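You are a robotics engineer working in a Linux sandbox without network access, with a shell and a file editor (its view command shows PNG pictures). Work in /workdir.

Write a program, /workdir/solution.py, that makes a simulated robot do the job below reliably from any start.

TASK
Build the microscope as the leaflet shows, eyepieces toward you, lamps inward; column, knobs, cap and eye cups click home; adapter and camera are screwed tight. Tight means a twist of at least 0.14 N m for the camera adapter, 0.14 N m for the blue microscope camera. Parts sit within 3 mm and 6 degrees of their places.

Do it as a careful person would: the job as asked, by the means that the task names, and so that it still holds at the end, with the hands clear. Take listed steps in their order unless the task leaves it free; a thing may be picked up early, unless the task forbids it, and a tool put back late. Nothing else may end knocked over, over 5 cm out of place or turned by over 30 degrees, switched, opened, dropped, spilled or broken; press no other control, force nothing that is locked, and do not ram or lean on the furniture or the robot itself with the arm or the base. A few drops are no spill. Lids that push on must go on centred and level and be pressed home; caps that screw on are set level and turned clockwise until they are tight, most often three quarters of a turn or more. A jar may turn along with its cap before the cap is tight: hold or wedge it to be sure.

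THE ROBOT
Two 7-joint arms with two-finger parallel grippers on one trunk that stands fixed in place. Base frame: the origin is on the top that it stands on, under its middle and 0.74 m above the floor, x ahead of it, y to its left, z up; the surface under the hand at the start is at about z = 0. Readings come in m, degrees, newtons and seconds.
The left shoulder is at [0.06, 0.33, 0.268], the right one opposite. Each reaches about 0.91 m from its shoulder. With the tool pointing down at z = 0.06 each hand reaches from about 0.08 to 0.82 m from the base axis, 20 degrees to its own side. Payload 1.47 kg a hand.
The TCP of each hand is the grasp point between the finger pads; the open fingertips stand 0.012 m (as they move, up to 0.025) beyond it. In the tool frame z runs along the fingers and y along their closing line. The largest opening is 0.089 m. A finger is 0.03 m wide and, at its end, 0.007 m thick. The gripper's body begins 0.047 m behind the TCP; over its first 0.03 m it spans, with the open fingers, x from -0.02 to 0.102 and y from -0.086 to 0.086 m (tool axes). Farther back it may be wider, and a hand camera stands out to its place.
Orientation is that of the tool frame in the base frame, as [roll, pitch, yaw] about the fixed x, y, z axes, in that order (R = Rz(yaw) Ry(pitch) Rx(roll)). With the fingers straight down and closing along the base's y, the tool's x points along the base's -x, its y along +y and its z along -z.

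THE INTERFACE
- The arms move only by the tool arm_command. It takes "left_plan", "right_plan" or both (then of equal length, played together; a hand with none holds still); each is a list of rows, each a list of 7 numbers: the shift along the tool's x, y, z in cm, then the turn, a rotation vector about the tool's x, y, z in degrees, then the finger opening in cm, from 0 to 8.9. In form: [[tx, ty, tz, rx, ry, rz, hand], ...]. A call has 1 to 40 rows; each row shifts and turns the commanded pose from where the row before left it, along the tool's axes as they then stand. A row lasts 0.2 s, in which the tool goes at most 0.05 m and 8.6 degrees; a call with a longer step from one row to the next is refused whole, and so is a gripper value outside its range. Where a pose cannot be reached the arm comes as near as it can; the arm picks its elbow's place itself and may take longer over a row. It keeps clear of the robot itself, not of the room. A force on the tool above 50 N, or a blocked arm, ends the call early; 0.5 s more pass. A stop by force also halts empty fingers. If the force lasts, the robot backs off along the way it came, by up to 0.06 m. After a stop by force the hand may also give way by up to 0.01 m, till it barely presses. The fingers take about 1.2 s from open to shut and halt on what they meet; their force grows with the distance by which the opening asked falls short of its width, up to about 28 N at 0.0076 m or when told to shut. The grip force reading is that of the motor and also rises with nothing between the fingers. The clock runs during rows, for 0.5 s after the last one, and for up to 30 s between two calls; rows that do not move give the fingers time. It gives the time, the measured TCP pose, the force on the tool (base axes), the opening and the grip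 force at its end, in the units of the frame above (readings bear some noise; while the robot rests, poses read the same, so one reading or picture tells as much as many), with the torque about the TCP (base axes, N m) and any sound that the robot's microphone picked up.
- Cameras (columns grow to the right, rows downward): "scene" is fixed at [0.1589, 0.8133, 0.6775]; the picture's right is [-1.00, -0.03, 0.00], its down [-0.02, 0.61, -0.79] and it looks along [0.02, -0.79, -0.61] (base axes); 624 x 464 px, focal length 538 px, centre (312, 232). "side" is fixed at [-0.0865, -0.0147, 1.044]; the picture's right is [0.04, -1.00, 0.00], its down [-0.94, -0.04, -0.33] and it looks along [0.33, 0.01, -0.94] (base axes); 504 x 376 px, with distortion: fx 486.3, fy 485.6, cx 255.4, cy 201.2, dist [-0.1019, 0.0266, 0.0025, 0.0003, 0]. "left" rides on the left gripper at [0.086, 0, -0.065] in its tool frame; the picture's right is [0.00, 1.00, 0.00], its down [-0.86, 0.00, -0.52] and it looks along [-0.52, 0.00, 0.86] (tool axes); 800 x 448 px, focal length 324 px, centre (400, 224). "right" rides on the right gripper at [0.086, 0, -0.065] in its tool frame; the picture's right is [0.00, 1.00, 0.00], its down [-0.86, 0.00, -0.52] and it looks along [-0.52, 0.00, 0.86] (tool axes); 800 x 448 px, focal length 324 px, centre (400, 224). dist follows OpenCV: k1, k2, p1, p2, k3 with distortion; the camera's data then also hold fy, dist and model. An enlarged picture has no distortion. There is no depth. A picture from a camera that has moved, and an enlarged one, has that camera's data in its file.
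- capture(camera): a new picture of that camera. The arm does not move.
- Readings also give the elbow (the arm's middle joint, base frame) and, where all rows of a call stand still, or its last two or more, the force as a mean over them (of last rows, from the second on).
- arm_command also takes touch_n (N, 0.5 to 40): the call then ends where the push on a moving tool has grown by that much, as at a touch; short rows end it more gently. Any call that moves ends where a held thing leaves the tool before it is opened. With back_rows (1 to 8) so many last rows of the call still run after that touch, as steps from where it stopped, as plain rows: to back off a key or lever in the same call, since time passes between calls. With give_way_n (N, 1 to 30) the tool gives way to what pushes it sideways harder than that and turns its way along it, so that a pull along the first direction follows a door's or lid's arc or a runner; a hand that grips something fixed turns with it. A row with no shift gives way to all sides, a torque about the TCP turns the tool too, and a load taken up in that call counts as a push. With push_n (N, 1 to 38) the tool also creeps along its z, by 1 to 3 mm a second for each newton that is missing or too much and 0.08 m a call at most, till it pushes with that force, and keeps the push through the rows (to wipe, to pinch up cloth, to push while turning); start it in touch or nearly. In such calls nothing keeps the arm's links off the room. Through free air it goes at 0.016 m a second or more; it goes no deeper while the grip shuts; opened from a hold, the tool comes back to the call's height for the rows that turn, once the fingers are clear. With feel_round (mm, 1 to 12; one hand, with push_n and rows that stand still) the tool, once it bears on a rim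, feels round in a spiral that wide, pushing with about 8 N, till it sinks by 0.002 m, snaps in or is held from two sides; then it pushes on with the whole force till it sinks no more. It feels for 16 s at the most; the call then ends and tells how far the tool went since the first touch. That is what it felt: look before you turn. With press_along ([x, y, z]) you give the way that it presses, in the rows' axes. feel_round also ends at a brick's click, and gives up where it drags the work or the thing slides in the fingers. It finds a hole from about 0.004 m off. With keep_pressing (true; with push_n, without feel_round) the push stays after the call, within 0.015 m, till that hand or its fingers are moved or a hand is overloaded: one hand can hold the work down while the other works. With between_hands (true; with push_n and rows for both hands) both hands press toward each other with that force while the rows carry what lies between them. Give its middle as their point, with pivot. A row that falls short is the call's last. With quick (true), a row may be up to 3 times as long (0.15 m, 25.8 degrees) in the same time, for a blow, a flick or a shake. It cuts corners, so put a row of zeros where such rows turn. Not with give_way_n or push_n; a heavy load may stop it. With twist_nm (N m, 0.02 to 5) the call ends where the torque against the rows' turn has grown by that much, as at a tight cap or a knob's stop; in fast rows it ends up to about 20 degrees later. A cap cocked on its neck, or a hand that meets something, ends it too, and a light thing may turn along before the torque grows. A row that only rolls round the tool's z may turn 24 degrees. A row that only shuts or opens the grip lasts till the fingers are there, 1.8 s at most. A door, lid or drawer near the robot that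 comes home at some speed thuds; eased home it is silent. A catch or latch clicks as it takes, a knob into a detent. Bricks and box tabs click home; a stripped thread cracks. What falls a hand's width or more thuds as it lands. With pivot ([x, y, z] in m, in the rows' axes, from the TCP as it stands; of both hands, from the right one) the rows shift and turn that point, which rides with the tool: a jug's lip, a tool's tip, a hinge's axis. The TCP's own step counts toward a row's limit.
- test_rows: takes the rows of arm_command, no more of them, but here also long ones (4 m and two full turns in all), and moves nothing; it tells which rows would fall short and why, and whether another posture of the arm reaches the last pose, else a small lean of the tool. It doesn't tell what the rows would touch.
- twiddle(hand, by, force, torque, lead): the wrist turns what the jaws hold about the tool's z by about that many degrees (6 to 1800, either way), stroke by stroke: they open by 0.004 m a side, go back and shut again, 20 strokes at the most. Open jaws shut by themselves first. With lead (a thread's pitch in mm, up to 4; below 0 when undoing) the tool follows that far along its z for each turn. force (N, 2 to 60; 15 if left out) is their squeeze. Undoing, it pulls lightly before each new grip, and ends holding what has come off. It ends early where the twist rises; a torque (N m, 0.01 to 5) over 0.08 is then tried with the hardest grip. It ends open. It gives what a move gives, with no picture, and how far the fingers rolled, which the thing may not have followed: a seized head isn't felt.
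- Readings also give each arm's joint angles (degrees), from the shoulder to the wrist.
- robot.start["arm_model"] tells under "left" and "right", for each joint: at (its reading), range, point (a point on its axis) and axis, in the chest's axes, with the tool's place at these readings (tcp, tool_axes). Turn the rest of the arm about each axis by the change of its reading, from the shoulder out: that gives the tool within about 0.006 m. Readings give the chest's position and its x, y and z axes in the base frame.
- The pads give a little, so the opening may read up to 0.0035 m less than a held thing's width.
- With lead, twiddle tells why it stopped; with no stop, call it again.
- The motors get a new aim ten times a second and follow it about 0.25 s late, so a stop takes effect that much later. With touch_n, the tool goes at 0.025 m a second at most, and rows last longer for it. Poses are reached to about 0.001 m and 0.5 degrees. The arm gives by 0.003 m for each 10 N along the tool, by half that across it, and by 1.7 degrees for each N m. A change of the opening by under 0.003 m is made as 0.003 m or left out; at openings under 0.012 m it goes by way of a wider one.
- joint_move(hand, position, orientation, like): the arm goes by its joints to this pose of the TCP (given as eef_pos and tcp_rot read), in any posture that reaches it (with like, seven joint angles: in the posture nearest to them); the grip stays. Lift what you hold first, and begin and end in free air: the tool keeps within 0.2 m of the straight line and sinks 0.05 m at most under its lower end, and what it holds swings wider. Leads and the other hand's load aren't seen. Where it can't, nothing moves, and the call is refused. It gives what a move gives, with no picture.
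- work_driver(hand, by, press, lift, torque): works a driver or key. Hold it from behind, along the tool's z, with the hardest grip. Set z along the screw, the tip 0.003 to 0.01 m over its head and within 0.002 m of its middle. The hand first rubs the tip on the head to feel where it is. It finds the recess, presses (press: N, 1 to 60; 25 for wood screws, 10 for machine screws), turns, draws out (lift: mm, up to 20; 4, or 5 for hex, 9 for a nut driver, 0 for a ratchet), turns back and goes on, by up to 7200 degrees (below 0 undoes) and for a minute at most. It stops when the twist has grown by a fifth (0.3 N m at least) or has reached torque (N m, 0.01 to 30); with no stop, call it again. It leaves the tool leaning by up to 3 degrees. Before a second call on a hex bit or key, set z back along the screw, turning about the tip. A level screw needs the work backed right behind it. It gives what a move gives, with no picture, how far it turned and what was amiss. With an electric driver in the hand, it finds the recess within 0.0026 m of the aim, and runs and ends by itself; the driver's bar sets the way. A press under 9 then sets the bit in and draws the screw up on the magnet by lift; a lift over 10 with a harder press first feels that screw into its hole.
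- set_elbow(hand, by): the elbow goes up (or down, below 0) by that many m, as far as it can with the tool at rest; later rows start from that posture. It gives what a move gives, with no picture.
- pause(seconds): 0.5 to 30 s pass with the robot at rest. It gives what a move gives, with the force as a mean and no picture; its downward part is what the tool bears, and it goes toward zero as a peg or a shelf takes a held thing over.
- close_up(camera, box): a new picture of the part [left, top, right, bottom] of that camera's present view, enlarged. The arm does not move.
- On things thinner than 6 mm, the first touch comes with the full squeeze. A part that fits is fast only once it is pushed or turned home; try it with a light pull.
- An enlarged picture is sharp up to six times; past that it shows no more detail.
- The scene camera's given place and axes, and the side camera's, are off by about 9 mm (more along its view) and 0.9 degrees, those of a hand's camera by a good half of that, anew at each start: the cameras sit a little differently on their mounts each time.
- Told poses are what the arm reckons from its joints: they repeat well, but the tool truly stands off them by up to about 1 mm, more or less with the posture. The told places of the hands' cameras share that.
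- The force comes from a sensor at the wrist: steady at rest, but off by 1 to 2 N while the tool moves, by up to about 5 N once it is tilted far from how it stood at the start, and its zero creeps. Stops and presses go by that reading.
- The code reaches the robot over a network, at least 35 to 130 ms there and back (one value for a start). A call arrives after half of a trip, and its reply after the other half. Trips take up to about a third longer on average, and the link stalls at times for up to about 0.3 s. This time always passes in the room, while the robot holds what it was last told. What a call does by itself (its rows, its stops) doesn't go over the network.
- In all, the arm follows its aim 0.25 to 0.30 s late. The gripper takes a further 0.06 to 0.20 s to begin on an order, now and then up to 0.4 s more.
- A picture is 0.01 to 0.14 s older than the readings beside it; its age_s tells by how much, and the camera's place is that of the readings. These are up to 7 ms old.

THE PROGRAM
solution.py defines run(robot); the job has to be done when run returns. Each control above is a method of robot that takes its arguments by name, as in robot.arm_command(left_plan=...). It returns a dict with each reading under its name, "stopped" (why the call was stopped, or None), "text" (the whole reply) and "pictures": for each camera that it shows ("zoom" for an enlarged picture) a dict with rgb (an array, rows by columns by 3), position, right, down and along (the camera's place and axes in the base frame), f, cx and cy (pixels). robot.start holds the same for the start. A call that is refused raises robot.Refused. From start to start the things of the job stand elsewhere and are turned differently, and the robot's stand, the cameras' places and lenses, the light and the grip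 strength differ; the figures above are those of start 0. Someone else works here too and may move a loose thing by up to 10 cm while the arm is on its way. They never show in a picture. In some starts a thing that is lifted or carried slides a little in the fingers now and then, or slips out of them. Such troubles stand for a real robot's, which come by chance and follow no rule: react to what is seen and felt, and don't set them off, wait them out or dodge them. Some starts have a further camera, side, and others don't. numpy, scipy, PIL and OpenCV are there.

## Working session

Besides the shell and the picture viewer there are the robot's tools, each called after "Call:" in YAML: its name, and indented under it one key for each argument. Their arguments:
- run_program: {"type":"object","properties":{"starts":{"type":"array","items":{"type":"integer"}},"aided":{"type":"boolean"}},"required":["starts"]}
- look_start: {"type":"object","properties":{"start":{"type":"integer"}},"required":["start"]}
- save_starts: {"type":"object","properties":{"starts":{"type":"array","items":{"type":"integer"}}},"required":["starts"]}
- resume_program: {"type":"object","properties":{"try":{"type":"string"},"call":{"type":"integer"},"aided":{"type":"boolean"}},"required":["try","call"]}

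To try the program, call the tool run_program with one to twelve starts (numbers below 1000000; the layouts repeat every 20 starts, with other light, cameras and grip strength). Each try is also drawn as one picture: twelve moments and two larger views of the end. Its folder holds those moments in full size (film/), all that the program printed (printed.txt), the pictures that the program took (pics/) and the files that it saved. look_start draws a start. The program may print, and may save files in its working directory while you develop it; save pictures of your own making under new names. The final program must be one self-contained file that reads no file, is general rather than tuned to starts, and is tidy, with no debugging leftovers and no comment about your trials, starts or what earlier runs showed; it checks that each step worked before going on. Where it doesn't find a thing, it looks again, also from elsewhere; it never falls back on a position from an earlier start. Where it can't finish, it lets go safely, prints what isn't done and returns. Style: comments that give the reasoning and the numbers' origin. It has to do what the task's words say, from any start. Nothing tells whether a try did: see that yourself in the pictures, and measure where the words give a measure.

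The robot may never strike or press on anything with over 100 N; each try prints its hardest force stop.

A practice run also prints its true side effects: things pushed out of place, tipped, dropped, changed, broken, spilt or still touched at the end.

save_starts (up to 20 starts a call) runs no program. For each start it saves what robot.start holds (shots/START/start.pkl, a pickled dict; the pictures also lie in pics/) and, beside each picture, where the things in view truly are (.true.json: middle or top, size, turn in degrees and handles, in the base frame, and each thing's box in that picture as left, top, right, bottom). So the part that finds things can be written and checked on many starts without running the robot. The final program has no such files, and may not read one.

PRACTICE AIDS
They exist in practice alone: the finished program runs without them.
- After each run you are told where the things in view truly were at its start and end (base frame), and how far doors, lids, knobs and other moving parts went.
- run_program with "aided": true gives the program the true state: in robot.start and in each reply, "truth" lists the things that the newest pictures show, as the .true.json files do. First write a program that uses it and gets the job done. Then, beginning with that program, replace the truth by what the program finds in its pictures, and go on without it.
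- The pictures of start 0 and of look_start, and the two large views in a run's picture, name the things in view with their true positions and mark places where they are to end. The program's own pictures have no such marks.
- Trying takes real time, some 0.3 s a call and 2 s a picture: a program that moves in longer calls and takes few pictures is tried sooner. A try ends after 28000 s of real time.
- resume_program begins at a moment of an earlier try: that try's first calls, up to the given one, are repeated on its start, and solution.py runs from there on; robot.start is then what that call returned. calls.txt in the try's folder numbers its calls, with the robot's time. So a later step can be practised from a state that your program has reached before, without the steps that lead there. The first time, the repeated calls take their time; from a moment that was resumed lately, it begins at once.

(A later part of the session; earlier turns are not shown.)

```bash
cd /workdir; cat src/p3_*.py
```

```text
# ----------------------------------------------------------------------------------------
# The kit. Sizes were measured from close-ups; how the parts go together is the leaflet's.
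# A part's frame has its origin under its axis, z up and x as the built microscope's,
# whose x runs from the stage to the column.
# ----------------------------------------------------------------------------------------

TRAY = 4.0   # the trays' thickness
X, Y, Z = facing_down(90), facing_down(), turn(x=90)   # tools that close along a part's three axes


class Grasp:
    """A way to take a part: the tool's pose in the part's frame, the width between the pads,
    and how much it is to be avoided."""

    def __init__(self, tool, width, cost):
        self.tool, self.width, self.cost = tool @ shift(z=-fingertip(width)), width, cost


def grasps(yaws, width, tips, pad_x=0, leans=(0,)):
    """The fingertips go down to the height `tips`, and stand pad_x toward the camera's side.
    A leaning finger is raised till its lower corner is where its tip would be."""
    return [Grasp(shift(z=tips + PAD * abs(np.sin(np.radians(tilt)))) @ facing_down(yaw) @ shift(pad_x) @ turn(y=tilt),
                  width, (tilt / 15) ** 2) for yaw in yaws for tilt in leans]


class Kind:
    def __init__(self, name, shapes, grasps=(), waists=(), repeat=360, spins=None, stand=0.0, holder=(), sunk=0,
                 way=(0, 0, 1), sags=0.0, squeezed=0, gentle=8, drops=0, slack=1.8,
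                 clicks_at=(), presses=()):
        self.name, self.model, self.grasps = name, Model(*shapes), grasps
        self.waists = waists                    # where it can be pinched from any slant: (closing, width, middle)
        self.repeat = repeat                    # it is the same again after this turn about z; 0 if round
        self.turns = [turn(z=angle) for angle in range(0, 360, repeat or 30)]
        self.spins = spins or self.turns        # the same, or turns about another axis
        self.stand = TRAY + stand               # its origin's height as it's laid out
        self.holder = Model(*holder) if holder else None
        self.sunk = sunk                        # how deep it stands in its holder
        self.way = np.array(way, float)         # the way out of its seat
        self.sags = sags                        # by how many degrees it hangs forward there
        self.squeezed = squeezed                # what the fingers are told to shut to
        self.gentle = gentle                    # the push, in N, with which it's slid into its seat
        self.drops = drops                      # it's lowered to so far short of home
        self.slack = slack                      # it may be let go, or clicked, so far short of that
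        self.clicks_at = clicks_at              # the pushes that are tried to click it
        self.presses = presses                  # how the fingertips can stand on it for that

    def rests(self, level, tilts=(0, 30, 55, 85, 120, 180), step=45):
        """The ways in which it may lie on a level after a fall, or lean on something there."""
        poses = [turn(y=tilt) @ turn(z=spin) @ shift(*-self.model.middle)
                 for tilt in tilts for spin in range(0, self.repeat if self.repeat and tilt % 180 else 1, step)]
        return [shift(z=level - apply(pose, self.model.skin(5))[:, 2].min()) @ pose for pose in poses]

    def righted(self, pose):
        """Of the poses in which it looks just the same, the most upright one."""
        return min((pose @ spin for spin in self.spins), key=lambda pose: round(lean(pose)))

    @functools.lru_cache
    def pinches(self, up):
        """The ways to take it from above, with the pads' middle or a corner, where `up` is that in its own axes."""
        tools = {}
        for (closing, width, middle), spin, side in itertools.product(self.waists, self.spins, (0, 180)):
            for tilt in range(0, 360, 15):
                tool = spin @ shift(*middle) @ closing @ turn(z=side) @ turn(y=tilt)
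                if tool[:3, 2] @ up < -0.37 and abs(tool[:3, 1] @ up) < 0.2:   # it leans by 68 degrees at most
                    tools[tuple(tool.round(2).flat)] = tool, width
        pinches = []
        for tool, width in tools.values():
            pads = fingers(width).skin(4)
            for aside, deep in ((0, 12), *itertools.product((0, 5, -5, 10, -10), (6, 3))):
                grasp = Grasp(tool @ shift(aside, 0, deep), width, 12 / deep - 1 + abs(aside) / 10)
                if self.model.distance(apply(grasp.tool, pads)).min() > -0.5:   # they meet nothing wider
                    pinches.append(grasp)
        return pinches


ANY_WAY = range(0, 360, 30)
LEANS = (0, 16, -16, 24, -24)

BASE = Kind("base", [
    Box((-90, 140), 170, (-24, 0), PALE, edges=False),
    Round(34, (0, 4), edges=False), Rim(34, 4), Rim(34, 0), Rim(29.3, 0), Rim(29.3, 2.8),
    Box(36.6, 46.6, (0, 26), DARK, at=shift(113)),
    *[Box(24.5, 18.5, (0, 18), DARK, at=shift(-6, y)) for y in (68, -68)],
    *[Round(7, (0, 10), SHINY, at=shift(38, y)) for y in (34, -34)]], stand=20)

PLATE = Kind("stage plate", [Round(29, (0, 9.3), DARK)],
             grasps(ANY_WAY, 58, 5) + grasps(ANY_WAY, 58, 4.5, 11, (12, 22)) + grasps(ANY_WAY, 58, 4.5, -11, (-12, -22)),
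             [(Y, 58, (0, 0, 5))], repeat=0, slack=2.8)

CLIP = Kind("stage clip", [
    Round(3, (0, 9), SHINY), Round(6.5, (9, 24.8), SHINY), Box((-30, -5), 7, (9.6, 10.6), SHINY)],
    grasps(ANY_WAY, 13, 12.5, leans=LEANS), [(facing_down(yaw), 13, (0, 0, 20)) for yaw in range(0, 180, 15)],
    stand=2, holder=[Round(8, (-2, 9))], sunk=9)

COLUMN = Kind("column", [Box(20, 30, (0, 176.4), SHINY), Rim((17.3, 27), 178)], grasps((0, 180), 30, 138),
              [(Y, 30, (0, 0, 140)), (X, 20, (0, 0, 140))], repeat=180, holder=[Box(34, 44, (0, 26))], sunk=26,
              slack=3.5, clicks_at=(20, 27), presses=grasps(ANY_WAY, 0, 178))

SPACER = Kind("height spacer", [Box(34, 44, (0, 42), DARK), Rim((20.3, 30.3), 42, 1.2)],
              grasps((0, 180), 44, 20, 19, (-26, -30)) + grasps((90, 270), 34, 18, 23, (-26.5, -29, -32)),
              [(Y, 44, (0, 0, 24)), (X, 34, (0, 0, 24)), (Z, 42, (0, 0, 21))], repeat=180)

ARM = Kind("focus arm", [
    Box(38, 54, (0, 44), PALE), Rim((20.3, 30.3), 44, 1.2), Box((-42, -15), 54, (0, 44), PALE, edges=False),
    Box((-86, -38), 30.2, (21.5, 42.3), PALE, corner=3.5, soft=3.5),
    Round(32, (22, 42), PALE, bore=24, at=shift(-113)), Rim(24.1, 42, 1.5, shift(-113)),
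    *[Rim(3.4, 0, at=shift(-30, y, 22) @ turn(x=90)) for y in (27, -27)]],
    grasps([180], 54, 22, 35), [(Y, 54, (-28, 0, 30)), (Z, 44, (-28, 0, 22))], sags=0.8)

CAP = Kind("column cap", [Box(27.3, 37.2, (0, 13.2), DARK)],
           grasps((0, 180), 38, 2.5) + grasps((90, 270), 28, 2.5),
           [(Y, 38, (0, 0, 8)), (X, 28, (0, 0, 8)), (Z, 13, (0, 0, 6.6))],
           repeat=180, slack=4.5, clicks_at=(18, 25, 32), presses=grasps(ANY_WAY, 0, 13.7))

# A knob's origin is the middle of its inner face, and its pin points along -x.
KNOB = Kind("focus knob", [Round(16.7, (0, 17.8), DARK, at=turn(y=90)), Round(2.9, (-10, 0), SHINY, at=turn(y=90))],
            grasps([0], 34, -6, PAD + 1.5), [(Y, 34, (9, 0, 0))], spins=[turn(x=angle) for angle in range(0, 360, 15)],
            stand=17, holder=[Box((-3, 21), 34, (-17, -11))], sunk=10, way=(1, 0, 0), gentle=5, slack=3)

# A lamp shines along -x.
LAMP_HEAD = shift(1.8, 0, 77.2) @ turn(y=55)
LAMP = Kind("spot lamp", [
    Box(12, 18, (0, 35.2), DARK), Round(3.8, (35.2, 68), DARK),
    Round(10, (-26, -6), DARK, at=LAMP_HEAD), Round((10, 6), (-6, 0), DARK, at=LAMP_HEAD)],
    grasps([0], 20, 52, -6), [(Y, 20, (-11, 0, 68)), (X, 12, (0, 0, 31))],
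    holder=[Box(20.5, 26.6, (0, 20))], sunk=20)

# Its collar is low, so the fingertips reach 6 mm past it, and it slides that far into its ring when it's let go.
OBJECTIVE = Kind("objective lens", [Round(23.6, (0, 40), DARK), Round(29, (40, 52), DARK), Rim(20.2, 52, 1.5)],
                 grasps(ANY_WAY, 58, 34), [(Y, 58, (0, 0, 46)), (Z, 52, (0, 0, 26))], repeat=0, gentle=5, drops=7)

TUBES = {side: shift(-50, y, 91.7) @ turn(y=-35) for side, y in (("left", 31), ("right", -31))}   # their mouths
PORT = shift(22, 0, 84)
HEAD = Kind("microscope head", [
    Round(20, (0, 22), DARK), Box((-26.2, 40), 56, (22, 74.2), PALE, corner=11.7, soft=3.2),
    Round(12.8, (-10, 0), DARK, at=PORT), Round(9, (0, 5), SHINY, at=PORT),
    *[shape for at in TUBES.values() for shape in (
        Round(15.4, (-22, 0), DARK, at=at), Rim(11.8, 0, 1.5, at), Round(17, (-47.5, -22), PALE, at=at))]],
    grasps([0], 56, 40, 17), [(Y, 56, (18, 0, 48)), (X, 66, (7, 0, 34))],
    stand=2, holder=[Round(30, (-2, 22))], sunk=22, gentle=6)

ADAPTER = Kind("camera adapter", [Round(15, (0, 25.8), SHINY), Round(9, (25.8, 31.1), GOLD)],
               grasps(ANY_WAY, 30, 6), [(Y, 30, (0, 0, 15)), (Z, 31, (0, 0, 15.5))], repeat=0)

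CAMERA = Kind("microscope camera", [
    Round(15.7, (0, 8.1), SHINY), Box(41.4, 41.4, (8.1, 41.5), BLUE, corner=4.7, soft=1.8)],
    grasps((0, 90, 180, 270), 42, 16), [(Y, 42, (0, 0, 25)), (Z, 42, (0, 0, 21))], repeat=90)

EYEPIECE = Kind("eyepiece", [
    Round(11.6, (0, 21), SHINY), Round(15, (21, 41.8), DARK), Round(12, (41.8, 48), DARK, bore=9),
    Rim(11, 49), Rim(9, 49)],
    grasps(ANY_WAY, 30, 24), [(Y, 30, (0, 0, 35)), (Z, 49, (0, 0, 24))],
    repeat=0, stand=1, holder=[Round(17, (-1, 21))], sunk=22, gentle=5)

CUP = Kind("eye cup", [
    Round(16, (0, 9), DARK, bore=12.5), Round(18, (9, 18), DARK, bore=16), Rim(16.4, 18), Rim(12.6, 14.5)],
    grasps(ANY_WAY, 36, 3, leans=LEANS), [(Y, 36, (0, 0, 12))], repeat=0,
    squeezed=33, gentle=3, slack=3, clicks_at=(13, 19), presses=grasps(ANY_WAY, 27, 18))

# In the order of the search: what is large or plain to tell comes first, and masks its place.
KIT = [BASE, ARM, HEAD, OBJECTIVE, PLATE, COLUMN, CAMERA, SPACER, CAP, ADAPTER,
       LAMP, LAMP, EYEPIECE, EYEPIECE, CUP, CUP, KNOB, KNOB, CLIP, CLIP]
```

```bash
cd /workdir; cat src/p4_*.py
```

```text
# ----------------------------------------------------------------------------------------
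# The arms.
# ----------------------------------------------------------------------------------------

MAST = shift(-10, 0, 100) @ turn(y=-12)   # it rises from a post between the arms


class Kinematics:
    """One arm's chain, from the robot's own arm model. It serves to choose postures: left to
    itself the arm lets its elbow drift outward, and nothing keeps that off the walls."""

    def __init__(self, model, chest):
        self.zero = np.array(model["at"], float)
        self.range = np.array(model["range"], float)
        self.points = apply(chest, 1000 * np.array(model["point"]))
        axes = np.array(model["axis"], float) @ chest[:3, :3].T
        self.axes = axes / norm(axes)[:, None]
        tool = shift(*(1000 * np.array(model["tcp"])))
        tool[:3, :3] = Rotation.from_matrix(np.array(model["tool_axes"]).T).as_matrix()
        self.tool = chest @ tool
        self.shoulder = self.points[0]
        self.side = np.sign(self.shoulder[1])
        self.neighbour = np.full((1, 3), np.inf)   # the other arm's bones, as it is parked

    def forward(self, joints):
        """The tool's pose, and a point and the direction of each joint's axis."""
        pose, points, axes = np.eye(4), [], []
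        for point, axis, angle in zip(self.points, self.axes, joints - self.zero):
            points.append(apply(pose, point))
            axes.append(pose[:3, :3] @ axis)
            step = turn(*(axis * angle))
            step[:3, 3] = point - step[:3, :3] @ point
            pose = pose @ step
        return pose @ self.tool, np.array(points), np.array(axes)

    def solve(self, goal, seed):
        """Joint angles for this pose, with the upper arm's roll kept as in seed; or None."""
        joints, free = np.array(seed, float), [0, 1, 3, 4, 5, 6]
        for _ in range(40):
            pose, points, axes = self.forward(joints)
            # A radian counts like 200 mm, about the hand's length.
            error = np.r_[goal[:3, 3] - pose[:3, 3], 200 * np.radians(untwist(goal @ inv(pose))[3:])]
            if norm(error) < 0.2:
                joints = np.where(self.range[:, 0] < -170, wrap(joints), joints)
                inside = (joints > self.range[:, 0] + 1) & (joints < self.range[:, 1] - 1)
                return joints if inside.all() else None
            rates = np.vstack([np.cross(axes, pose[:3, 3] - points).T, 200 * axes.T])[:, free]
            step = np.degrees(np.linalg.solve(rates.T @ rates + 25 * np.eye(6), rates.T @ error))
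            joints[free] += step * min(1, 25 / np.abs(step).max())
        return None

    def bones(self, joints):
        """Points along the middle of the arm, from its foot to the hand's palm and toward its camera."""
        pose, points, _ = self.forward(joints)
        corners = [self.shoulder * (1, 1, 0), *points[[1, 3, 5, 6]], *apply(pose, [(0, 0, -60), (45, 0, -75)])]
        return np.vstack([np.linspace(a, b, 8) for a, b in zip(corners, corners[1:])])

    def stroke(self, joints):
        """How far the last joint can still turn the tool clockwise."""
        return self.range[6, 1] - joints[6] * np.sign(self.axes[6] @ self.tool[:3, 2])

    def overreach(self, joints):
        """How far the arm goes beyond the room that it has: toward the mast between the arms, or
        toward the wall close by on the right. The forearm sticks out 100 mm along the elbow's axis."""
        _, points, axes = self.forward(joints)
        to_mast = 125 - norm(apply(inv(MAST), self.bones(joints))[:, :2]).min()
        to_wall = self.shoulder[1] - points[3, 1] + 100 * (abs(axes[3, 1]) - 1)
        return max(to_mast, to_wall if self.side < 0 else to_mast)

    def strain(self, joints):
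        """How ill a posture suits: joints near their ends, or links (some 130 mm thick) near
        the other arm or the room."""
        room = np.minimum(joints - self.range[:, 0], self.range[:, 1] - joints)
        too_near = [220 - norm(self.bones(joints)[:, None] - self.neighbour).min(),
                    200 - norm(self.forward(joints)[1][3, :2]), 3 * (self.overreach(joints) + 5)]
        return (4 * np.sum(np.clip(1 - room / 25, 0, None) ** 2) + np.sum((np.clip(too_near, 0, None) / 15) ** 2)
                + (joints[2] / 60) ** 2)

    def posture(self, goals):
        """The best posture that reaches all of these poses one after the other:
        (its strain, the joint angles at each), or None."""
        reach = goals[0][:2, 3] - self.shoulder[:2]
        bearing = np.degrees(np.arctan2(reach[1], reach[0])) * self.axes[0, 2]
        best = None
        for roll in (0, -20, 20, -40, 40):
            joints = np.array([bearing - roll, -10, roll, 130, 0, 55, 0.0])
            pose, _, axes = self.forward(joints)
            joints[6] = wrap(heading(goals[0]) - heading(pose)) * np.sign(axes[6, 2])
            found = []
            for goal in goals:
                joints = self.solve(goal, joints)
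                if joints is None or joints[5] < 5:   # the wrist stays bent the usual way
                    break
                found.append(joints)
            else:
                if np.abs(np.diff(found + found[-1:], axis=0)).max() < 90:
                    strain = max(self.strain(joints) for joints in found)
                    if best is None or strain < best[0]:
                        best = strain, found
        return best


class Link:
    """The robot, its latest readings, and all that it has heard."""

    def __init__(self, robot):
        self.robot, self.readings, self.sounds = robot, dict(robot.start), []

    def call(self, control, **arguments):
        try:
            reply = getattr(self.robot, control)(**arguments)
        except self.robot.Refused as refusal:
            raise Failure(f"{control} was refused: {refusal}") from None
        self.readings.update(reply)
        self.sounds += re.findall("snap|pop|thud", str(reply.get("heard")))
        return reply


class Hand:
    def __init__(self, link, name):
        self.link, self.name = link, name
        chest = shift(*(1000 * np.array(link.readings["chest position"])))
        chest[:3, :3] = np.array(link.readings["chest axes"]).T
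        self.chain = Kinematics(link.readings["arm_model"][name], chest)
        picture = link.readings["pictures"][name]
        self.focal, self.half = picture["f"], np.array([picture["cx"], picture["cy"]])
        self.opening = WIDE_OPEN     # what the fingers were last told
        self.mount = MOUNT           # its camera in the tool frame, till that is measured
        self.offsets = [np.zeros(3)]   # by how much its readings stood off its camera's
        self.part, self.hold = None, None   # what it holds, and that part's pose in the tool frame
        self.slipped = False         # whether that part may be gone
        self.steadying = False       # whether it has hold of the column
        self.idle = None             # the force that it read before it took hold there
        self.way_out = []            # the poses that lead back out of a narrow place
        self.white = None            # the table's colour in its camera

    def reading(self, key):
        return np.array(self.link.readings[f"{self.name}_{key}"], float)

    @property
    def pose(self):
        pose = shift(*(1000 * self.reading("eef_pos") - np.median(self.offsets[-9:], axis=0)))
        pose[:3, :3] = Rotation.from_euler("xyz", self.reading("tcp_rot"), degrees=True).as_matrix()
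        return pose

    @property
    def width(self):
        return 1000 * float(self.reading("gripper_width"))

    @property
    def joints(self):
        return self.reading("joint angles")

    @property
    def force(self):
        return self.reading("contact_force")

    def rows(self, steps):
        return [[*map(float, np.r_[step[:3] / 10, step[3:]]), self.opening / 10] for step in np.array(steps, float)]

    def outcome(self, reply):
        """Why a move was stopped, if it was."""
        stopped = reply["stopped"]
        if self.part and stopped and "left the tool" in stopped:
            self.slipped = True
            raise Failure("it slipped in the fingers")
        return stopped

    def send(self, steps, **options):
        """Plays steps (six numbers each, in the tool's axes). Gives why they were stopped, if they were."""
        rows = self.rows(steps)
        for first in range(0, len(rows), 40):
            stopped = self.outcome(self.link.call("arm_command", **{f"{self.name}_plan": rows[first:first + 40]}, **options))
            if stopped:
                return stopped
        return None

    def nudge(self, way, lengths, **options):
        """Goes along a way given in the base frame, by rows of these lengths."""
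        along = self.pose[:3, :3].T @ way
        return self.send([np.r_[along * length, 0, 0, 0] for length in [*lengths, 0, 0]], **options)

    def rest(self, rows=3, **options):
        return self.send(np.zeros((rows, 6)), **options)

    def press_on(self, way, force, **options):
        return self.rest(push_n=float(force), press_along=(self.pose[:3, :3].T @ way).tolist(), **options)

    def move(self, *goals, stride=30.0, **options):
        """Goes along straight lines through these poses. The steps count from the measured
        pose, so the arm's steady lag behind its aim drops out."""
        steps, pose = [], self.pose
        for goal in goals:
            way = untwist(inv(pose) @ goal)
            count = int(max(norm(way[:3]) / stride, norm(way[3:5]) / 6, norm(way[3:]) / 8)) + 1
            along = [pose @ twist(way * i / count) for i in range(count + 1)]
            steps += [untwist(inv(a) @ b) for a, b in zip(along, along[1:])]
            pose = goal
        return self.send(steps + [np.zeros(6)] * 2, **options)

    def reach(self, *goals, **options):
        """A move through free air that has to arrive."""
        stopped = self.move(*goals, **options)
        if stopped and "left the tool" in stopped:   # so it's told, too, of empty fingers that come off rubber
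            stopped = self.move(goals[-1], **options)
        miss = untwist(inv(goals[-1]) @ self.pose)
        if stopped or norm(miss[:3]) > 8 or norm(miss[3:]) > 4:
            raise Failure(f"the {self.name} hand fell {norm(miss[:3]):.0f} mm short")

    def creep(self, goal, way, calls=5):
        """Comes along a way to a pose close by. The joints stick a little, so a move ends up to
        1 mm off; each of these calls takes up most of what the last one has missed."""
        for left in range(calls, 0, -1):
            miss = goal[:3, 3] - self.pose[:3, 3]
            ahead = miss @ way * way
            if self.nudge(ahead / left + 0.7 * (miss - ahead), [0.5, 0.5], touch_n=4):
                return

    def bear(self, load, idle, give):
        """Leans on something that it has hold of with this force, where that gives by so many mm a newton."""
        for _ in range(8):
            missing = load - (idle - self.force)
            if norm(missing) < 0.3 / give + 0.3:   # the joints stick, and then slip by about 0.5 mm
                return
            self.nudge(missing / norm(missing), [min(1.5, 0.8 * give * norm(missing))])

    def withdraw(self):
        """Goes back out into free air; warily while it holds something, which may have stuck."""
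        if self.steadying:
            self.bear(np.zeros(3), self.idle, 0.22)
            self.grip(self.width + 20)
            self.steadying = False
        while self.way_out:
            self.reach(self.way_out[0], **({"stride": 4, "touch_n": 15} if self.part else {}))
            del self.way_out[0]

    def swing(self, goal, joints):
        """Goes to a pose by the joints. Gives False if the robot refuses that."""
        angles = Rotation.from_matrix(goal[:3, :3]).as_euler("xyz", degrees=True)
        try:
            reply = self.link.call("joint_move", hand=self.name, position=(goal[:3, 3] / 1000).tolist(),
                                   orientation=angles.tolist(), like=joints.tolist())
        except Failure:
            return False
        if self.outcome(reply):
            raise Failure(f"the {self.name} arm was stopped on its way ({reply['stopped']})")
        return True

    def grip(self, opening):
        self.opening = float(np.clip(opening, 0, WIDE_OPEN))
        return self.rest(1)

    def look(self, points=None):
        """A picture; where points are given, one enlarged to the part that holds them."""
        if points is None:
            picture = self.link.call("capture", camera=self.name)["pictures"][self.name]
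        else:
            seen = apply(inv(self.pose @ self.mount), points)
            pixels = np.clip(seen[:, :2] / np.maximum(seen[:, 2:], 1) * self.focal, -self.half, self.half)
            low, high = pixels.min(0), pixels.max(0)
            half = self.half * np.clip(((high - low) / self.half).max() / 2 + 0.05, 1 / 6, 1)   # sharp up to 6 times
            middle = self.half + np.clip((low + high) / 2, half - self.half, self.half - half)
            box = [int(round(side)) for side in (*(middle - half), *(middle + half))]
            picture = self.link.call("close_up", camera=self.name, box=box)["pictures"]["zoom"]
        shot = Shot(picture, self)
        if points is None:
            self.white = shot.brightest()
        shot.white = self.white
        self.offsets.append(1000 * self.reading("eef_pos") - shot.tool[:3, 3])
        return shot
```

```bash
cd /workdir; cat src/p5_*.py src/p6_*.py
```

```text
# ----------------------------------------------------------------------------------------
# Pictures. A thing is measured by laying its model's edges on those in the picture.
# ----------------------------------------------------------------------------------------


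class View:
    """What a hand's camera has before it, with the tool at some pose."""

    def __init__(self, hand, tool):
        self.hand, self.width, self.tool = hand, hand.width, tool
        self.in_front = [(fingers(self.width), tool)]
        if hand.part:
            self.in_front.append((hand.part.kind.model, tool @ hand.hold))
        self.focal, self.centre, self.size = hand.focal, hand.half, 2 * hand.half

    @property
    def camera(self):
        return self.tool @ self.hand.mount

    def pixels(self, points):
        """Where points given in the camera's frame appear."""
        return points[..., :2] / np.maximum(points[..., 2:], 1) * self.focal + self.centre

    def outline(self, model, pose, others=(), spacing=1.5):
        """The edge points of the model that should show, with their directions. The pose
        is in the camera's frame; others are (model, pose) pairs that may hide them."""
        points, ways = model.outline(inv(pose)[:3, 3], spacing)
        pixels = self.pixels(apply(pose, points))
        seen = ((pixels > 4) & (pixels < self.size - 5)).all(-1)
        in_front = [body for body in self.in_front if model.solids and body[0] is not model]
        for other, place in [*others, *in_front]:
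            back = inv(place) @ self.camera
            seen[seen] = ~other.hides(back[:3, 3], apply(back @ pose, points[seen]), -0.7)
        return points[seen], ways[seen]


class Shot(View):
    """A picture from a hand's camera, and how the hand stood when it was taken."""

    def __init__(self, picture, hand):
        super().__init__(hand, tool_behind(picture))
        self.focal = picture["f"]
        self.centre = np.array([picture["cx"], picture["cy"]]) - 0.5
        # In logarithms an edge is as strong in shadow as in light; the 20 quiets the grain in black.
        self.image = cv2.GaussianBlur(np.log(picture["rgb"].astype(np.float32) + 20), (0, 0), 0.8)
        self.size = np.array(self.image.shape[1::-1])
        self.white = None

    def brightest(self):
        """The table fills much of any wide picture, and so tells what white is in this light."""
        light = self.image.mean(2)
        low, high = np.percentile(light, (75, 95))
        return self.image[(light >= low) & (light <= high)].mean(0)

    def tones(self):
        """For each tone, the pixels that have it. The trays are blue and have no tone."""
        red, green, blue = cv2.split(self.image - self.white)
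        neutral = np.abs(blue - red) < 0.3
        return {DARK: neutral & (green < -0.7), PALE: neutral & (green > -0.8), SHINY: neutral,
                BLUE: blue - green > 0.36, GOLD: red - blue > 0.3}

    def clear(self):
        """The pixels that neither the fingers nor what they hold cover."""
        mask = np.ones(self.size[::-1], np.uint8)
        for model, pose in self.in_front:
            for shape in model.solids:
                pixels = self.pixels(apply(inv(self.camera) @ pose @ shape.at, shape.skin(8)))
                cv2.fillConvexPoly(mask, cv2.convexHull(np.round(pixels).astype(np.int32)), 0)
        return mask

    def normals(self, pose, points, ways):
        along = self.pixels(apply(pose, points + 0.1 * ways)) - self.pixels(apply(pose, points))
        return along[:, ::-1] * (-1, 1) / (norm(along)[:, None] + 1e-12)

    def edges_near(self, pixels, normals, reach):
        """Looks across each expected edge, up to reach pixels each way. Gives how far off the
        likeliest edge lies, and its strength, which is zero where there is none."""
        reach = max(2, int(reach))
        offsets = np.arange(-reach - 2, reach + 3)
        profile = 0
        for slide in (-3, -1.5, 0, 1.5, 3):   # a mean along the edge, against the grain
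            spots = (pixels + slide * normals[:, ::-1] * (1, -1))[:, None] + offsets[:, None] * normals[:, None]
            profile += cv2.remap(self.image, spots.astype(np.float32), None, cv2.INTER_LINEAR,
                                 borderMode=cv2.BORDER_REPLICATE) / 5
        slope = norm(profile[:, 2:] - profile[:, :-2])
        before, here, after, offsets = slope[:, :-2], slope[:, 1:-1], slope[:, 2:], offsets[2:-2]
        peaks = (here >= before) & (here >= after) & (here > 0.07)   # grain stays under 0.07
        merit = peaks * np.minimum(here, 0.5) * np.exp(-(offsets / reach) ** 2)
        best = np.arange(len(pixels)), merit.argmax(1)
        fine = 0.5 * (before - after)[best] / np.minimum((before - 2 * here + after)[best], -1e-6)
        return offsets[best[1]] + np.clip(fine, -0.5, 0.5), peaks[best] * np.minimum(here[best] / 0.4, 1)


def fit(views, spread, reaches):
    """Finds the numbers that lay models' edges on those of pictures.

    Each view is (shot, model, place, others); place(numbers) is the model's pose in the
    camera's frame. The numbers are expected within spread of zero, and the edges within each
    of the reaches (mm) in turn. Gives the numbers and the share of the edges that were met."""
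    spread = np.array(spread, float)
    numbers, met = np.zeros(len(spread)), []
    for reach in reaches:
        matches, met = [], []
        for shot, model, place, others in views:
            pose = place(numbers)
            points, ways = shot.outline(model, pose, others)
            if len(points) > 5:
                seen = apply(pose, points)
                scale = shot.focal / np.median(seen[:, 2])   # pixels to a mm
                pixels, normals = shot.pixels(seen), shot.normals(pose, points, ways)
                offsets, strength = shot.edges_near(pixels, normals, reach * scale)
                matches.append((shot, place, points, pixels + offsets[:, None] * normals, normals / scale, strength))
                met.append((strength > 0) & (np.abs(offsets) < max(0.4 * scale, 1)))
        if not matches:
            return numbers, 0.0

        def misses(trial):
            return np.concatenate([((shot.pixels(apply(place(trial), points)) - found) * normals).sum(1)
                                   for shot, place, points, found, normals, _ in matches])

        # Points on one edge err alike, so a view counts as some 20 readings, each good to 0.15 mm.
        trust = np.concatenate([match[-1] * min(1, 20 / (match[-1].sum() + 1)) for match in matches]) / 0.15 ** 2
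        miss = misses(numbers)
        rates = np.array([misses(numbers + 0.01 * unit) - miss for unit in np.eye(len(spread))]).T / 0.01
        step = np.zeros(len(spread))
        for _ in range(12):
            weighted = rates.T * trust / (1 + ((miss + rates @ step) / (reach / 4)) ** 2)
            step = -np.linalg.solve(weighted @ rates + np.diag(spread ** -2), weighted @ miss + numbers / spread ** 2)
        numbers = numbers + step
    return numbers, np.concatenate(met).mean()


def refine(model, pose, shots, frame, spread, others=(), reaches=(3, 2, 1, 0.5, 0.5)):
    """A thing's pose by these shots, and the share of its edges that were met. The spread is
    six numbers: how far it may be shifted along the frame's axes, and turned about them."""
    def moved(numbers):
        return frame @ twist(numbers) @ inv(frame) @ pose

    views = [(shot, model, lambda numbers, back=inv(shot.camera): back @ moved(numbers), others) for shot in shots]
    numbers, met = fit(views, spread, reaches)
    return moved(numbers), met


def finger_edges(opening):
    """Each finger's outline as the camera sees it: its back, its tip, and its pad's end and far side."""
    tip, pad = fingertip(opening), opening / 2
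    strokes = [((15.55, pad + 7.05, tip - 3), (15.55, pad + 7.05, tip - 16)),
               ((14.95, pad + 2, tip - 0.6), (14.95, pad + 6, tip - 0.6)),
               ((-12, pad, tip), (12, pad, tip)),
               ((-15.25, pad, tip - 5), (-15.25, pad, tip - 32))]
    return Model(*[Stroke(*np.multiply(ends, (1, side, 1))) for ends in strokes for side in (1, -1)])


def finger_views(shots, mount):
    return [(shot, finger_edges(shot.width), lambda numbers: inv(mount @ twist(numbers[:6])), ()) for shot in shots]


def rough_mount(shots):
    """Where the camera truly sits in the tool frame, by the fingers in these shots. It may be
    a centimetre off its told place, so the fit starts from many guesses."""
    guesses = [MOUNT @ shift(*offset) for offset in itertools.product((-5, 0, 5), (-5, 0, 5), (-8, 0, 8))]
    fits = [(guess, *fit(finger_views(shots, guess), (5, 5, 8, 0.2, 0.2, 0.2), (5, 3, 2, 1, 1))) for guess in guesses]
    guess, numbers, _ = max(fits, key=lambda found: found[2])
    return guess @ twist(numbers)


def fine_mount(finger_shots, base_shots, base):
    """The same more closely: the fingers tell the camera's place, and the base, seen from all
    round, tells which way it looks. Gives the share of the edges that were met as well."""
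    mount = rough_mount(finger_shots)
    base_views = [(shot, BASE.model, lambda numbers, tool=shot.tool:
                   inv(tool @ mount @ twist(numbers[:6])) @ base @ twist(numbers[6:]), ()) for shot in base_shots]
    numbers, met = fit(finger_views(finger_shots, mount) + base_views,
                       (2, 2, 2, 1, 1, 1, 5, 5, 2, 0.2, 0.2, 2), (4, 3, 2, 1, 0.5, 0.5))
    return mount @ twist(numbers[:6]), met


class Overview:
    """Several wide shots laid over each other as level slices through the room. An edge stands
    out only in the slice at its true height, which tells tall things from flat ones and from print."""
    CELL, BORDER = 1.5, 115   # the border, in cells, is as wide as the largest thing reaches

    def __init__(self, shots):
        self.shots, self.slices = shots, {}
        eyes = np.array([shot.camera[:2, 3] for shot in shots])
        self.low = eyes.min(0) - 200   # what lies farther from under the camera is seen too slanted
        self.size = tuple(int(side / self.CELL) for side in np.ptp(eyes, axis=0) + 400)
        self.clear = [shot.clear() for shot in shots]

    def slice(self, z, tone=None):
        """How much of a tone there is at height z, or else the edges there. Each is a vector at
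        twice its angle, so that either side may be the darker one, and of length 1 if it's clear."""
        if (z, tone) not in self.slices:
            total, count = 0, 0.3
            grid = shift(*self.low, z) @ np.diag([self.CELL, self.CELL, 1, 1])
            for shot, clear in zip(self.shots, self.clear):
                lens = np.c_[shot.focal * np.eye(3, 2), np.r_[shot.centre, 1]]
                warp = lens @ (inv(shot.camera) @ grid)[:3, [0, 1, 3]]
                image, seen = (cv2.warpPerspective(layer.astype(np.float32), warp, self.size,
                                                   flags=cv2.INTER_LINEAR | cv2.WARP_INVERSE_MAP)
                               for layer in (shot.image if tone is None else shot.tones[tone], clear))
                seen = cv2.erode(seen, np.ones((5, 5)))
                if tone is None:
                    dx, dy = (cv2.Sobel(image, -1, *order, scale=1 / 8) for order in ((1, 0), (0, 1)))
                    image = np.array([(dy * dy - dx * dx).sum(2), -2 * (dx * dy).sum(2)])
                    image /= (dx * dx + dy * dy).sum(2) + 0.05 ** 2
                total, count = total + image * seen, count + seen
            self.slices[z, tone] = np.pad((total / count).reshape(-1, *self.size[::-1]), [(0, 0)] + [(self.BORDER,) * 2] * 2)
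        return self.slices[z, tone]

    def guesses(self, model, rest, repeat):
        """Yields (score, the share of its top that has the right tone, pose) for a thing that
        rests like this on the level, the likeliest first."""
        above = apply(inv(rest), (0, 0, 1e4))
        edges, ways = model.outline(above, 2.0)
        edges, ways = apply(rest, edges), ways @ rest[:3, :3].T
        edges = [(point, way) for point, way in zip(edges, ways) if abs(way[2]) < 0.9]
        edges, faces = edges[::len(edges) // 120 + 1], []
        for shape in model.solids:
            points = apply(shape.at, shape.skin(3))
            points = points[~model.hides(above, points + 1.5 * above / norm(above), -1)]
            if shape.tone is not None:   # small shapes get more than their share: they tell the way round
                faces += [(point, shape.tone) for point in apply(rest, points[::int(len(points) ** 0.5) + 1])]
        reach = max(norm(point[:2]) for point, _ in edges)
        count = int(np.ceil(repeat / min(np.degrees(5 / reach), 15))) or 1   # its rim moves 5 mm at most
        best, turns, toned = np.zeros((3, *self.size[::-1]), np.float32)
        for yaw in np.arange(count) * repeat / count:
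            spin, (shape, colour) = turn(z=yaw), np.zeros((2, *best.shape), np.float32)

            def add(total, point, tone, weights):
                x, y = np.round(apply(spin, point)[:2] / self.CELL).astype(int) + self.BORDER
                # Slices lie 8 mm apart: then shots from 130 mm apart agree within a cell.
                for layer, weight in zip(self.slice(8 * round(point[2] / 8), tone), weights):
                    cv2.scaleAdd(layer[y:y + self.size[1], x:x + self.size[0]], weight, total, total)

            for point, way in edges:
                angle = 2 * (np.arctan2(way[1], way[0]) + np.radians(yaw))
                add(shape, point, None, np.array([np.cos(angle), np.sin(angle)]) / len(edges))
            for point, tone in faces:
                add(colour, point, tone, [1 / len(faces)])
            better = shape * colour > best
            best[better], turns[better], toned[better] = (shape * colour)[better], yaw, colour[better]
        peaks = np.argwhere((best == cv2.dilate(best, np.ones((9, 9)))) & (best > 0.05))
        for row, column in peaks[np.argsort(-best[tuple(peaks.T)])]:
            place = self.low + self.CELL * np.array([column, row])
            yield best[row, column], toned[row, column], shift(*place) @ turn(z=turns[row, column]) @ rest

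    def matches(self, kind, others, count, levels):
        """Yields (the share of edges met, that of the right tone, pose) for where a thing may stand,
        or may have fallen on one of these levels."""
        model, skin = kind.model, kind.model.skin(5)

        def likeliest(rest, number):
            guesses = self.guesses(model, rest, kind.repeat if abs(rest[2, 2]) > 0.999 else 360)
            return list(itertools.islice((g for g in guesses if clearance(apply(g[2], skin), others) > -4), number))

        def refined(pose, *more):
            return refine(model, pose, self.shots, shift(*apply(pose, model.middle)), *more)

        for _, toned, pose in likeliest(shift(z=kind.stand), 6 + 2 * count):
            hiding = others + [(kind.holder, pose)] if kind.holder else others
            pose, met = refined(pose, (3, 3, 1.5, 0.01, 0.01, 5), hiding, (4, 2, 1.5))
            pose[2, 3] = kind.stand   # its height is known better than it's seen from so far
            yield met, toned, pose
        fallen = [guess for level in levels for rest in kind.rests(level) for guess in likeliest(rest, 2)]
        for _, toned, pose in sorted(fallen, key=lambda guess: -guess[0])[:25]:
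            pose, met = refined(pose, (4, 4, 4, 12, 12, 12), others, (6, 4, 3, 2, 1.5, 1))
            if apply(pose, skin)[:, 2].min() > -3:
                yield 0.9 * met, toned, pose   # with six numbers free, a fit meets more by chance

    def find(self, kind, others, count=1, levels=()):
        """The poses of up to so many things of this kind, apart from the others.
        True matches score 0.5 or more, and chance ones stay under 0.4."""
        skin, found = kind.model.skin(5), []
        for met, toned, pose in sorted(self.matches(kind, others, count, levels), key=lambda m: -m[0] * min(m[1], 0.8)):
            apart = clearance(apply(pose, skin), [(kind.model, other) for other in found]) > -2
            if apart and met * min(toned / 0.6, 1) > 0.42:
                found.append(pose)
        return found[:count]
```

```bash
cd /workdir; cat src/p7_*.py
```

```text
# ----------------------------------------------------------------------------------------
# The bench: what stands where, as far as it has been seen, and moves that keep clear of it.
# ----------------------------------------------------------------------------------------

TABLE = (Model(Box(1400, 2000, (-50, 0))), np.eye(4))
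POST = (Model(Box((-120, 80), 110, (0, 120)), Round(25, (0, 700), at=MAST)), np.eye(4))
ARM_FOOT = Model(Round(75, (0, 330)))
UNSEEN = (Model(Box((150, 440), 1400, (0, 190))), np.eye(4))   # no part stands higher than the column
LEAFLET = Model(Box((0, 100), 1400, (0, 300), at=turn(y=30)))  # it leans back, 200 mm behind the stage

# High and to the side, where an idle hand leaves the whole bench to the other one.
PARKED = {"left": shift(300, 620, 350) @ facing_down(50), "right": shift(430, -360, 400) @ facing_down(0)}
# Shots straight down from over these spots cover what both hands can reach, each place twice.
SWEEP = np.array([(340, 400), (270, 310), (340, 220), (270, 120), (330, 0), (270, -90), (340, -180), (270, -270)])


def spots_round(pose):
    return np.clip(pose[:2, 3] + np.array([(40, -70), (-40, 0), (40, 70)]), (230, -300), (400, 450))


SURE = 0.4   # a thing is there if this share of its edges is met; chance meets about a quarter


class Thing:
    def __init__(self, kind):
        self.kind = kind
        self.pose = None      # None while it's lost or in a hand
        self.last = None      # where it was lost
        self.laid = None      # where it was laid out
        self.source = None    # where it is to be put back, if it can't be fitted
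        self.seat = None      # the seat that it has been left in, well or badly
        self.parent = None    # what it has been built on
        self.turned = None    # how it is to be turned in its seat
        self.chances = 0      # how often it may yet miss that, before it's put back

    @property
    def up(self):
        """The way by which a hand comes to it and leaves it."""
        return self.pose[:3, 2] if self.seat else UP

    @property
    def fallen(self):
        return not self.seat and (lean(self.pose) > 10 or abs(self.pose[2, 3] - self.kind.stand) > 10)

    @property
    def grasps(self):
        return self.kind.pinches(tuple(self.pose[2, :3].round(2))) if self.fallen else self.kind.grasps

    def lose(self, last):
        self.pose, self.seat, self.last = None, None, last


class Bench:
    def __init__(self, robot):
        self.link = Link(robot)
        self.hands = [Hand(self.link, name) for name in PARKED]
        self.things = [Thing(kind) for kind in KIT]
        self.base = self.things[0]
        self.fixtures = [UNSEEN, POST] + [(ARM_FOOT, shift(*hand.chain.shoulder[:2])) for hand in self.hands]
        for hand in self.hands:
            other = self.other(hand)
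            hand.chain.neighbour = other.chain.bones(other.chain.posture([PARKED[other.name]])[1][0])

    def other(self, hand):
        return self.hands[hand is self.hands[0]]

    def bodies(self, but=None):
        return self.fixtures + [(thing.kind.model, thing.pose) for thing in self.things
                                if thing.pose is not None and thing is not but]

    def place(self, thing, pose):
        """Notes where a thing is now. What is built on it has gone along."""
        for child in self.things:
            if child.parent is thing:
                self.place(child, pose @ inv(thing.pose) @ child.pose)
        thing.pose = pose

    # --- Moving about ---

    def bulk(self, hand):
        """Points all over the hand and what it holds, in the tool frame."""
        load = [apply(hand.hold, hand.part.kind.model.skin(10))] if hand.part else []
        return np.vstack([fingers(hand.width).skin(12), palm(hand.width).skin(20), *load])

    def obstacles(self, hand):
        other = self.other(hand)
        return self.bodies() + [TABLE, (palm(other.width), other.pose), (fingers(other.width), other.pose)]

    def room_at(self, hand, pose, beside=()):
        return clearance(apply(pose, self.bulk(hand)), [*self.obstacles(hand), *beside], 40)

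    def routes(self, hand, goal, joints, margin):
        """Yields free ways to a pose, the shortest first: (how far to rise, swings, how far to sink).
        A swing goes by the joints, so it's followed here in steps of 4 degrees."""
        chain, other, bulk, start = hand.chain, self.other(hand), self.bulk(hand), hand.pose
        bodies, bones = self.obstacles(hand), other.chain.bones(other.joints)
        apart = min(140 + margin, *[norm(chain.bones(end)[:, None] - bones).min() - 10 for end in (hand.joints, joints)])
        beyond = max(3, chain.overreach(hand.joints) + 1)

        def free(first, last):
            ends = [chain.forward(angles)[0][:3, 3] for angles in (first, last)]
            for share in np.linspace(0, 1, int(np.abs(last - first).max() / 4) + 3):
                angles = first + share * (last - first)
                pose = chain.forward(angles)[0]
                # The robot refuses a swing that strays 200 mm from the straight line or sinks 50 mm.
                if (norm(pose[:3, 3] - ends[0] - share * (ends[1] - ends[0])) > 160
                        or pose[2, 3] < min(ends[0][2], ends[1][2]) - 35
                        or norm(chain.bones(angles)[:, None] - bones).min() < apart or chain.overreach(angles) > beyond
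                        or clearance(apply(pose, bulk), bodies, margin) < margin):
                    return False
            return True

        def stops_over(pose, seed):
            stops = {rise: chain.solve(shift(z=rise) @ pose, seed) for rise in range(0, 360, 40)}
            return {rise: angles for rise, angles in stops.items() if angles is not None and free(angles, angles)}

        def effort(route):
            rise, bow, sink = route
            return rise + sink + 40 * (rise > 0) + 40 * (sink > 0) + (80 + sum(bow) if bow else 0)

        firsts, lasts = stops_over(start, hand.joints), stops_over(goal, joints)
        bows = (None, (0, 0), (0, 80), (100, 40), (0, 160))   # a stop halfway, so far ahead and up
        for rise, bow, sink in sorted(itertools.product(firsts, bows, lasts), key=effort):
            swings = [(shift(z=sink) @ goal, lasts[sink])]
            if bow:
                halfway = (firsts[rise] + lasts[sink]) / 2
                pose = chain.forward(halfway)[0]
                pose[:3, 3] = (start[:3, 3] + goal[:3, 3]) / 2 + (bow[0], 0, 0)
                pose[2, 3] = max(start[2, 3] + rise, goal[2, 3] + sink) + bow[1]
                swings.insert(0, (pose, chain.solve(pose, halfway)))
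            stops = [firsts[rise]] + [angles for _, angles in swings]
            if stops[1] is not None and all(map(free, stops, stops[1:])):
                yield rise, swings, sink

    def travel(self, hand, goal, *onward):
        """Takes the hand to a pose, in a posture from which it can go on through the onward ones."""
        hand.withdraw()
        posture = hand.chain.posture([goal, *onward])
        if posture is None:
            raise Failure(f"the {hand.name} hand can't reach there")
        # The robot may refuse a route that looks free here. Then a longer one is tried, or a narrower.
        for margin, passed in ((22, 0), (22, 2), (22, 5), (8, 0), (8, 3)):
            for rise, swings, sink in itertools.islice(self.routes(hand, goal, posture[1][0], margin), passed, passed + 1):
                if rise:
                    hand.reach(shift(z=rise) @ hand.pose)
                if all(hand.swing(*swing) for swing in swings):
                    if sink:
                        hand.reach(goal)
                    return
        raise Failure(f"no free way for the {hand.name} hand")

    def park(self, hand):
        if norm(hand.pose[:3, 3] - PARKED[hand.name][:3, 3]) > 10:
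            self.travel(hand, PARKED[hand.name])

    # --- Finding things ---

    def sweep(self, spots, area=None):
        """Shots straight down over these spots, from as low as the hand can pass there.
        They are wide, or else enlarged to the points of an area."""
        shots = []
        for x, y in spots:
            holding = [hand for hand in self.hands if hand.part]
            hand = holding[0] if holding else self.hands[int(y < 60)]
            hand.withdraw()
            self.park(self.other(hand))
            if not holding and hand.opening < WIDE_OPEN:   # shut fingers hide the middle of the picture
                hand.grip(WIDE_OPEN)
            for height, yaw in itertools.product((380, 440, 500), (90, 45, 0, -45)):
                pose = shift(x, y, height) @ facing_down(yaw * hand.chain.side - 90) @ inv(MOUNT)
                posture = hand.chain.posture([pose])
                if posture and posture[0] < 5 and self.room_at(hand, pose) > 30:
                    self.travel(hand, pose)
                    shots.append(hand.look(area))
                    break
        return shots

    def calibrate(self, hand):
        """Measures where the hand's camera sits, from three sides of the stage."""
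        self.park(self.other(hand))
        of_base, of_fingers = [], []
        for turned, opening in ((-110, 20), (0, 50), (110, WIDE_OPEN)):
            hand.grip(opening)
            self.travel(hand, shift(*apply(self.base.pose, (30, 0, 225))) @ facing_down(turned - 50 * hand.chain.side))
            of_base.append(hand.look(apply(self.base.pose, BASE.model.skin(20) * 0.7)))
            of_fingers.append(hand.look(apply(hand.pose, finger_edges(opening).outline(np.zeros(3), 5)[0] * 1.2)))
        hand.mount, met = fine_mount(of_fingers, of_base, self.base.pose)
        if met < 0.6:
            raise Failure(f"the {hand.name} hand's camera couldn't be checked against its fingers")

    def survey(self):
        """Finds the base, checks both cameras on it, and then finds the whole kit."""
        for offset in (0, 40):
            shots = self.sweep(SWEEP + offset)
            for hand in self.hands:
                hand.mount = rough_mount([shot for shot in shots if shot.hand is hand])
            found = Overview(shots).find(BASE, [])
            if found:
                break
        else:
            raise Failure("the microscope's base isn't to be seen")
        self.base.pose = found[0]
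        self.fixtures.append((LEAFLET, shift(self.base.pose[0, 3] + 200)))
        for hand in self.hands[::-1]:
            self.calibrate(hand)
        self.fixtures = [body for body in self.fixtures if body is not UNSEEN]
        self.measure(self.base, shots, self.base.pose, (3, 3, 1, 0.01, 0.01, 2))
        self.spot(self.things, shots)
        self.search(self.things, [SWEEP + 40, SWEEP - 40])
        for thing in self.things:
            thing.laid = thing.pose
            if thing.kind.holder:
                self.fixtures.append((thing.kind.holder, thing.pose))

    def spot(self, things, shots, levels=()):
        """Looks in these shots for those of the things that are lost: standing, or fallen on these levels."""
        lost = [thing for thing in things if thing.pose is None]
        view = Overview(shots) if shots else None
        for kind, alike in itertools.groupby(lost if view else (), lambda thing: thing.kind):
            alike = list(alike)
            others = [body for body in self.bodies() if body[0] is not kind.holder]
            for thing, pose in zip(alike, view.find(kind, others, len(alike), levels)):
                thing.pose = kind.righted(pose)

    def search(self, things, rounds, levels=()):
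        """Looks from one set of spots after the other, till none of these things is lost."""
        for spots in rounds:
            if any(thing.pose is None for thing in things):
                self.spot(things, self.sweep(spots), levels)
        lost = [thing.kind.name for thing in things if thing.pose is None]
        if lost:
            raise DeadEnd(f"not to be seen: {', '.join(lost)}")

    def look_round(self, thing, pose):
        """Looks closely at where a thing may have got to from this pose. Gives whether it's there."""
        near_base = norm(pose[:2, 3] - apply(self.base.pose, BASE.model.middle)[:2]) < 200
        shots = self.sweep(spots_round(pose), points_round((*pose[:2, 3], 0), 130))
        self.spot([thing], shots, [TRAY, BASE.stand] if near_base else [TRAY])
        return thing.pose is not None

    def find_again(self, thing):
        """Searches for a thing that isn't where it was: nearby first, and then everywhere."""
        if not self.look_round(thing, thing.last):
            self.search([thing], [SWEEP, SWEEP + 40], [TRAY, BASE.stand])
            seen, thing.pose = thing.pose, None
            if not self.look_round(thing, seen):   # a wide picture hardly tells which way up it lies
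                thing.pose = seen

    def in_view(self, thing, view):
        """The points on a thing's edges, 1.5 mm apart, that show in a view."""
        return apply(thing.pose, view.outline(thing.kind.model, inv(view.camera) @ thing.pose, self.bodies(thing))[0])

    def measure(self, thing, shots, frame, spread):
        """Measures a thing anew, near where it was. Gives False if it should show there and doesn't."""
        if sum(len(self.in_view(thing, shot)) for shot in shots) < 25:
            return True
        # One fit draws it in from some 3 mm or 5 degrees off. Clips and head turn freely in their seats.
        guesses = [np.eye(4), *[shift(*offset) for offset in ((5, 0), (-5, 0), (0, 5), (0, -5))]]
        if thing.kind in (CLIP, HEAD):
            guesses += [thing.pose @ turn(z=angle) @ inv(thing.pose) for angle in (10, -10, 20, -20, 30, -30)]
        best, to_beat = None, SURE
        for guess in guesses:
            pose, met = refine(thing.kind.model, guess @ thing.pose, shots, guess @ frame, spread, self.bodies(thing))
            if met > to_beat:
                best, to_beat = pose, met + 0.05
            if to_beat > 0.9:
                break
        if best is not None:
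            self.place(thing, best)
        return best is not None

    def viewpoint(self, hand, thing, pose, spot, beside):
        """This pose, or one beside it if the fingers or their load hide the thing's edges round this spot."""
        options = []
        for offset in ((0, 0, 0), (0, 50, 0), (0, -50, 0), (-50, 0, 0), (0, 80, 0), (0, -80, 0)):
            tool = shift(*(pose[:3, :3] @ offset)[:2]) @ pose
            posture = hand.chain.posture([tool, pose])
            if not any(offset) or posture and posture[0] < 8 and self.room_at(hand, tool, beside) > 15:
                options.append((np.sum(norm(self.in_view(thing, View(hand, tool)) - spot) < 60), tool))
        most = max(count for count, _ in options)
        return next(tool for count, tool in options if count >= 0.75 * most)
```

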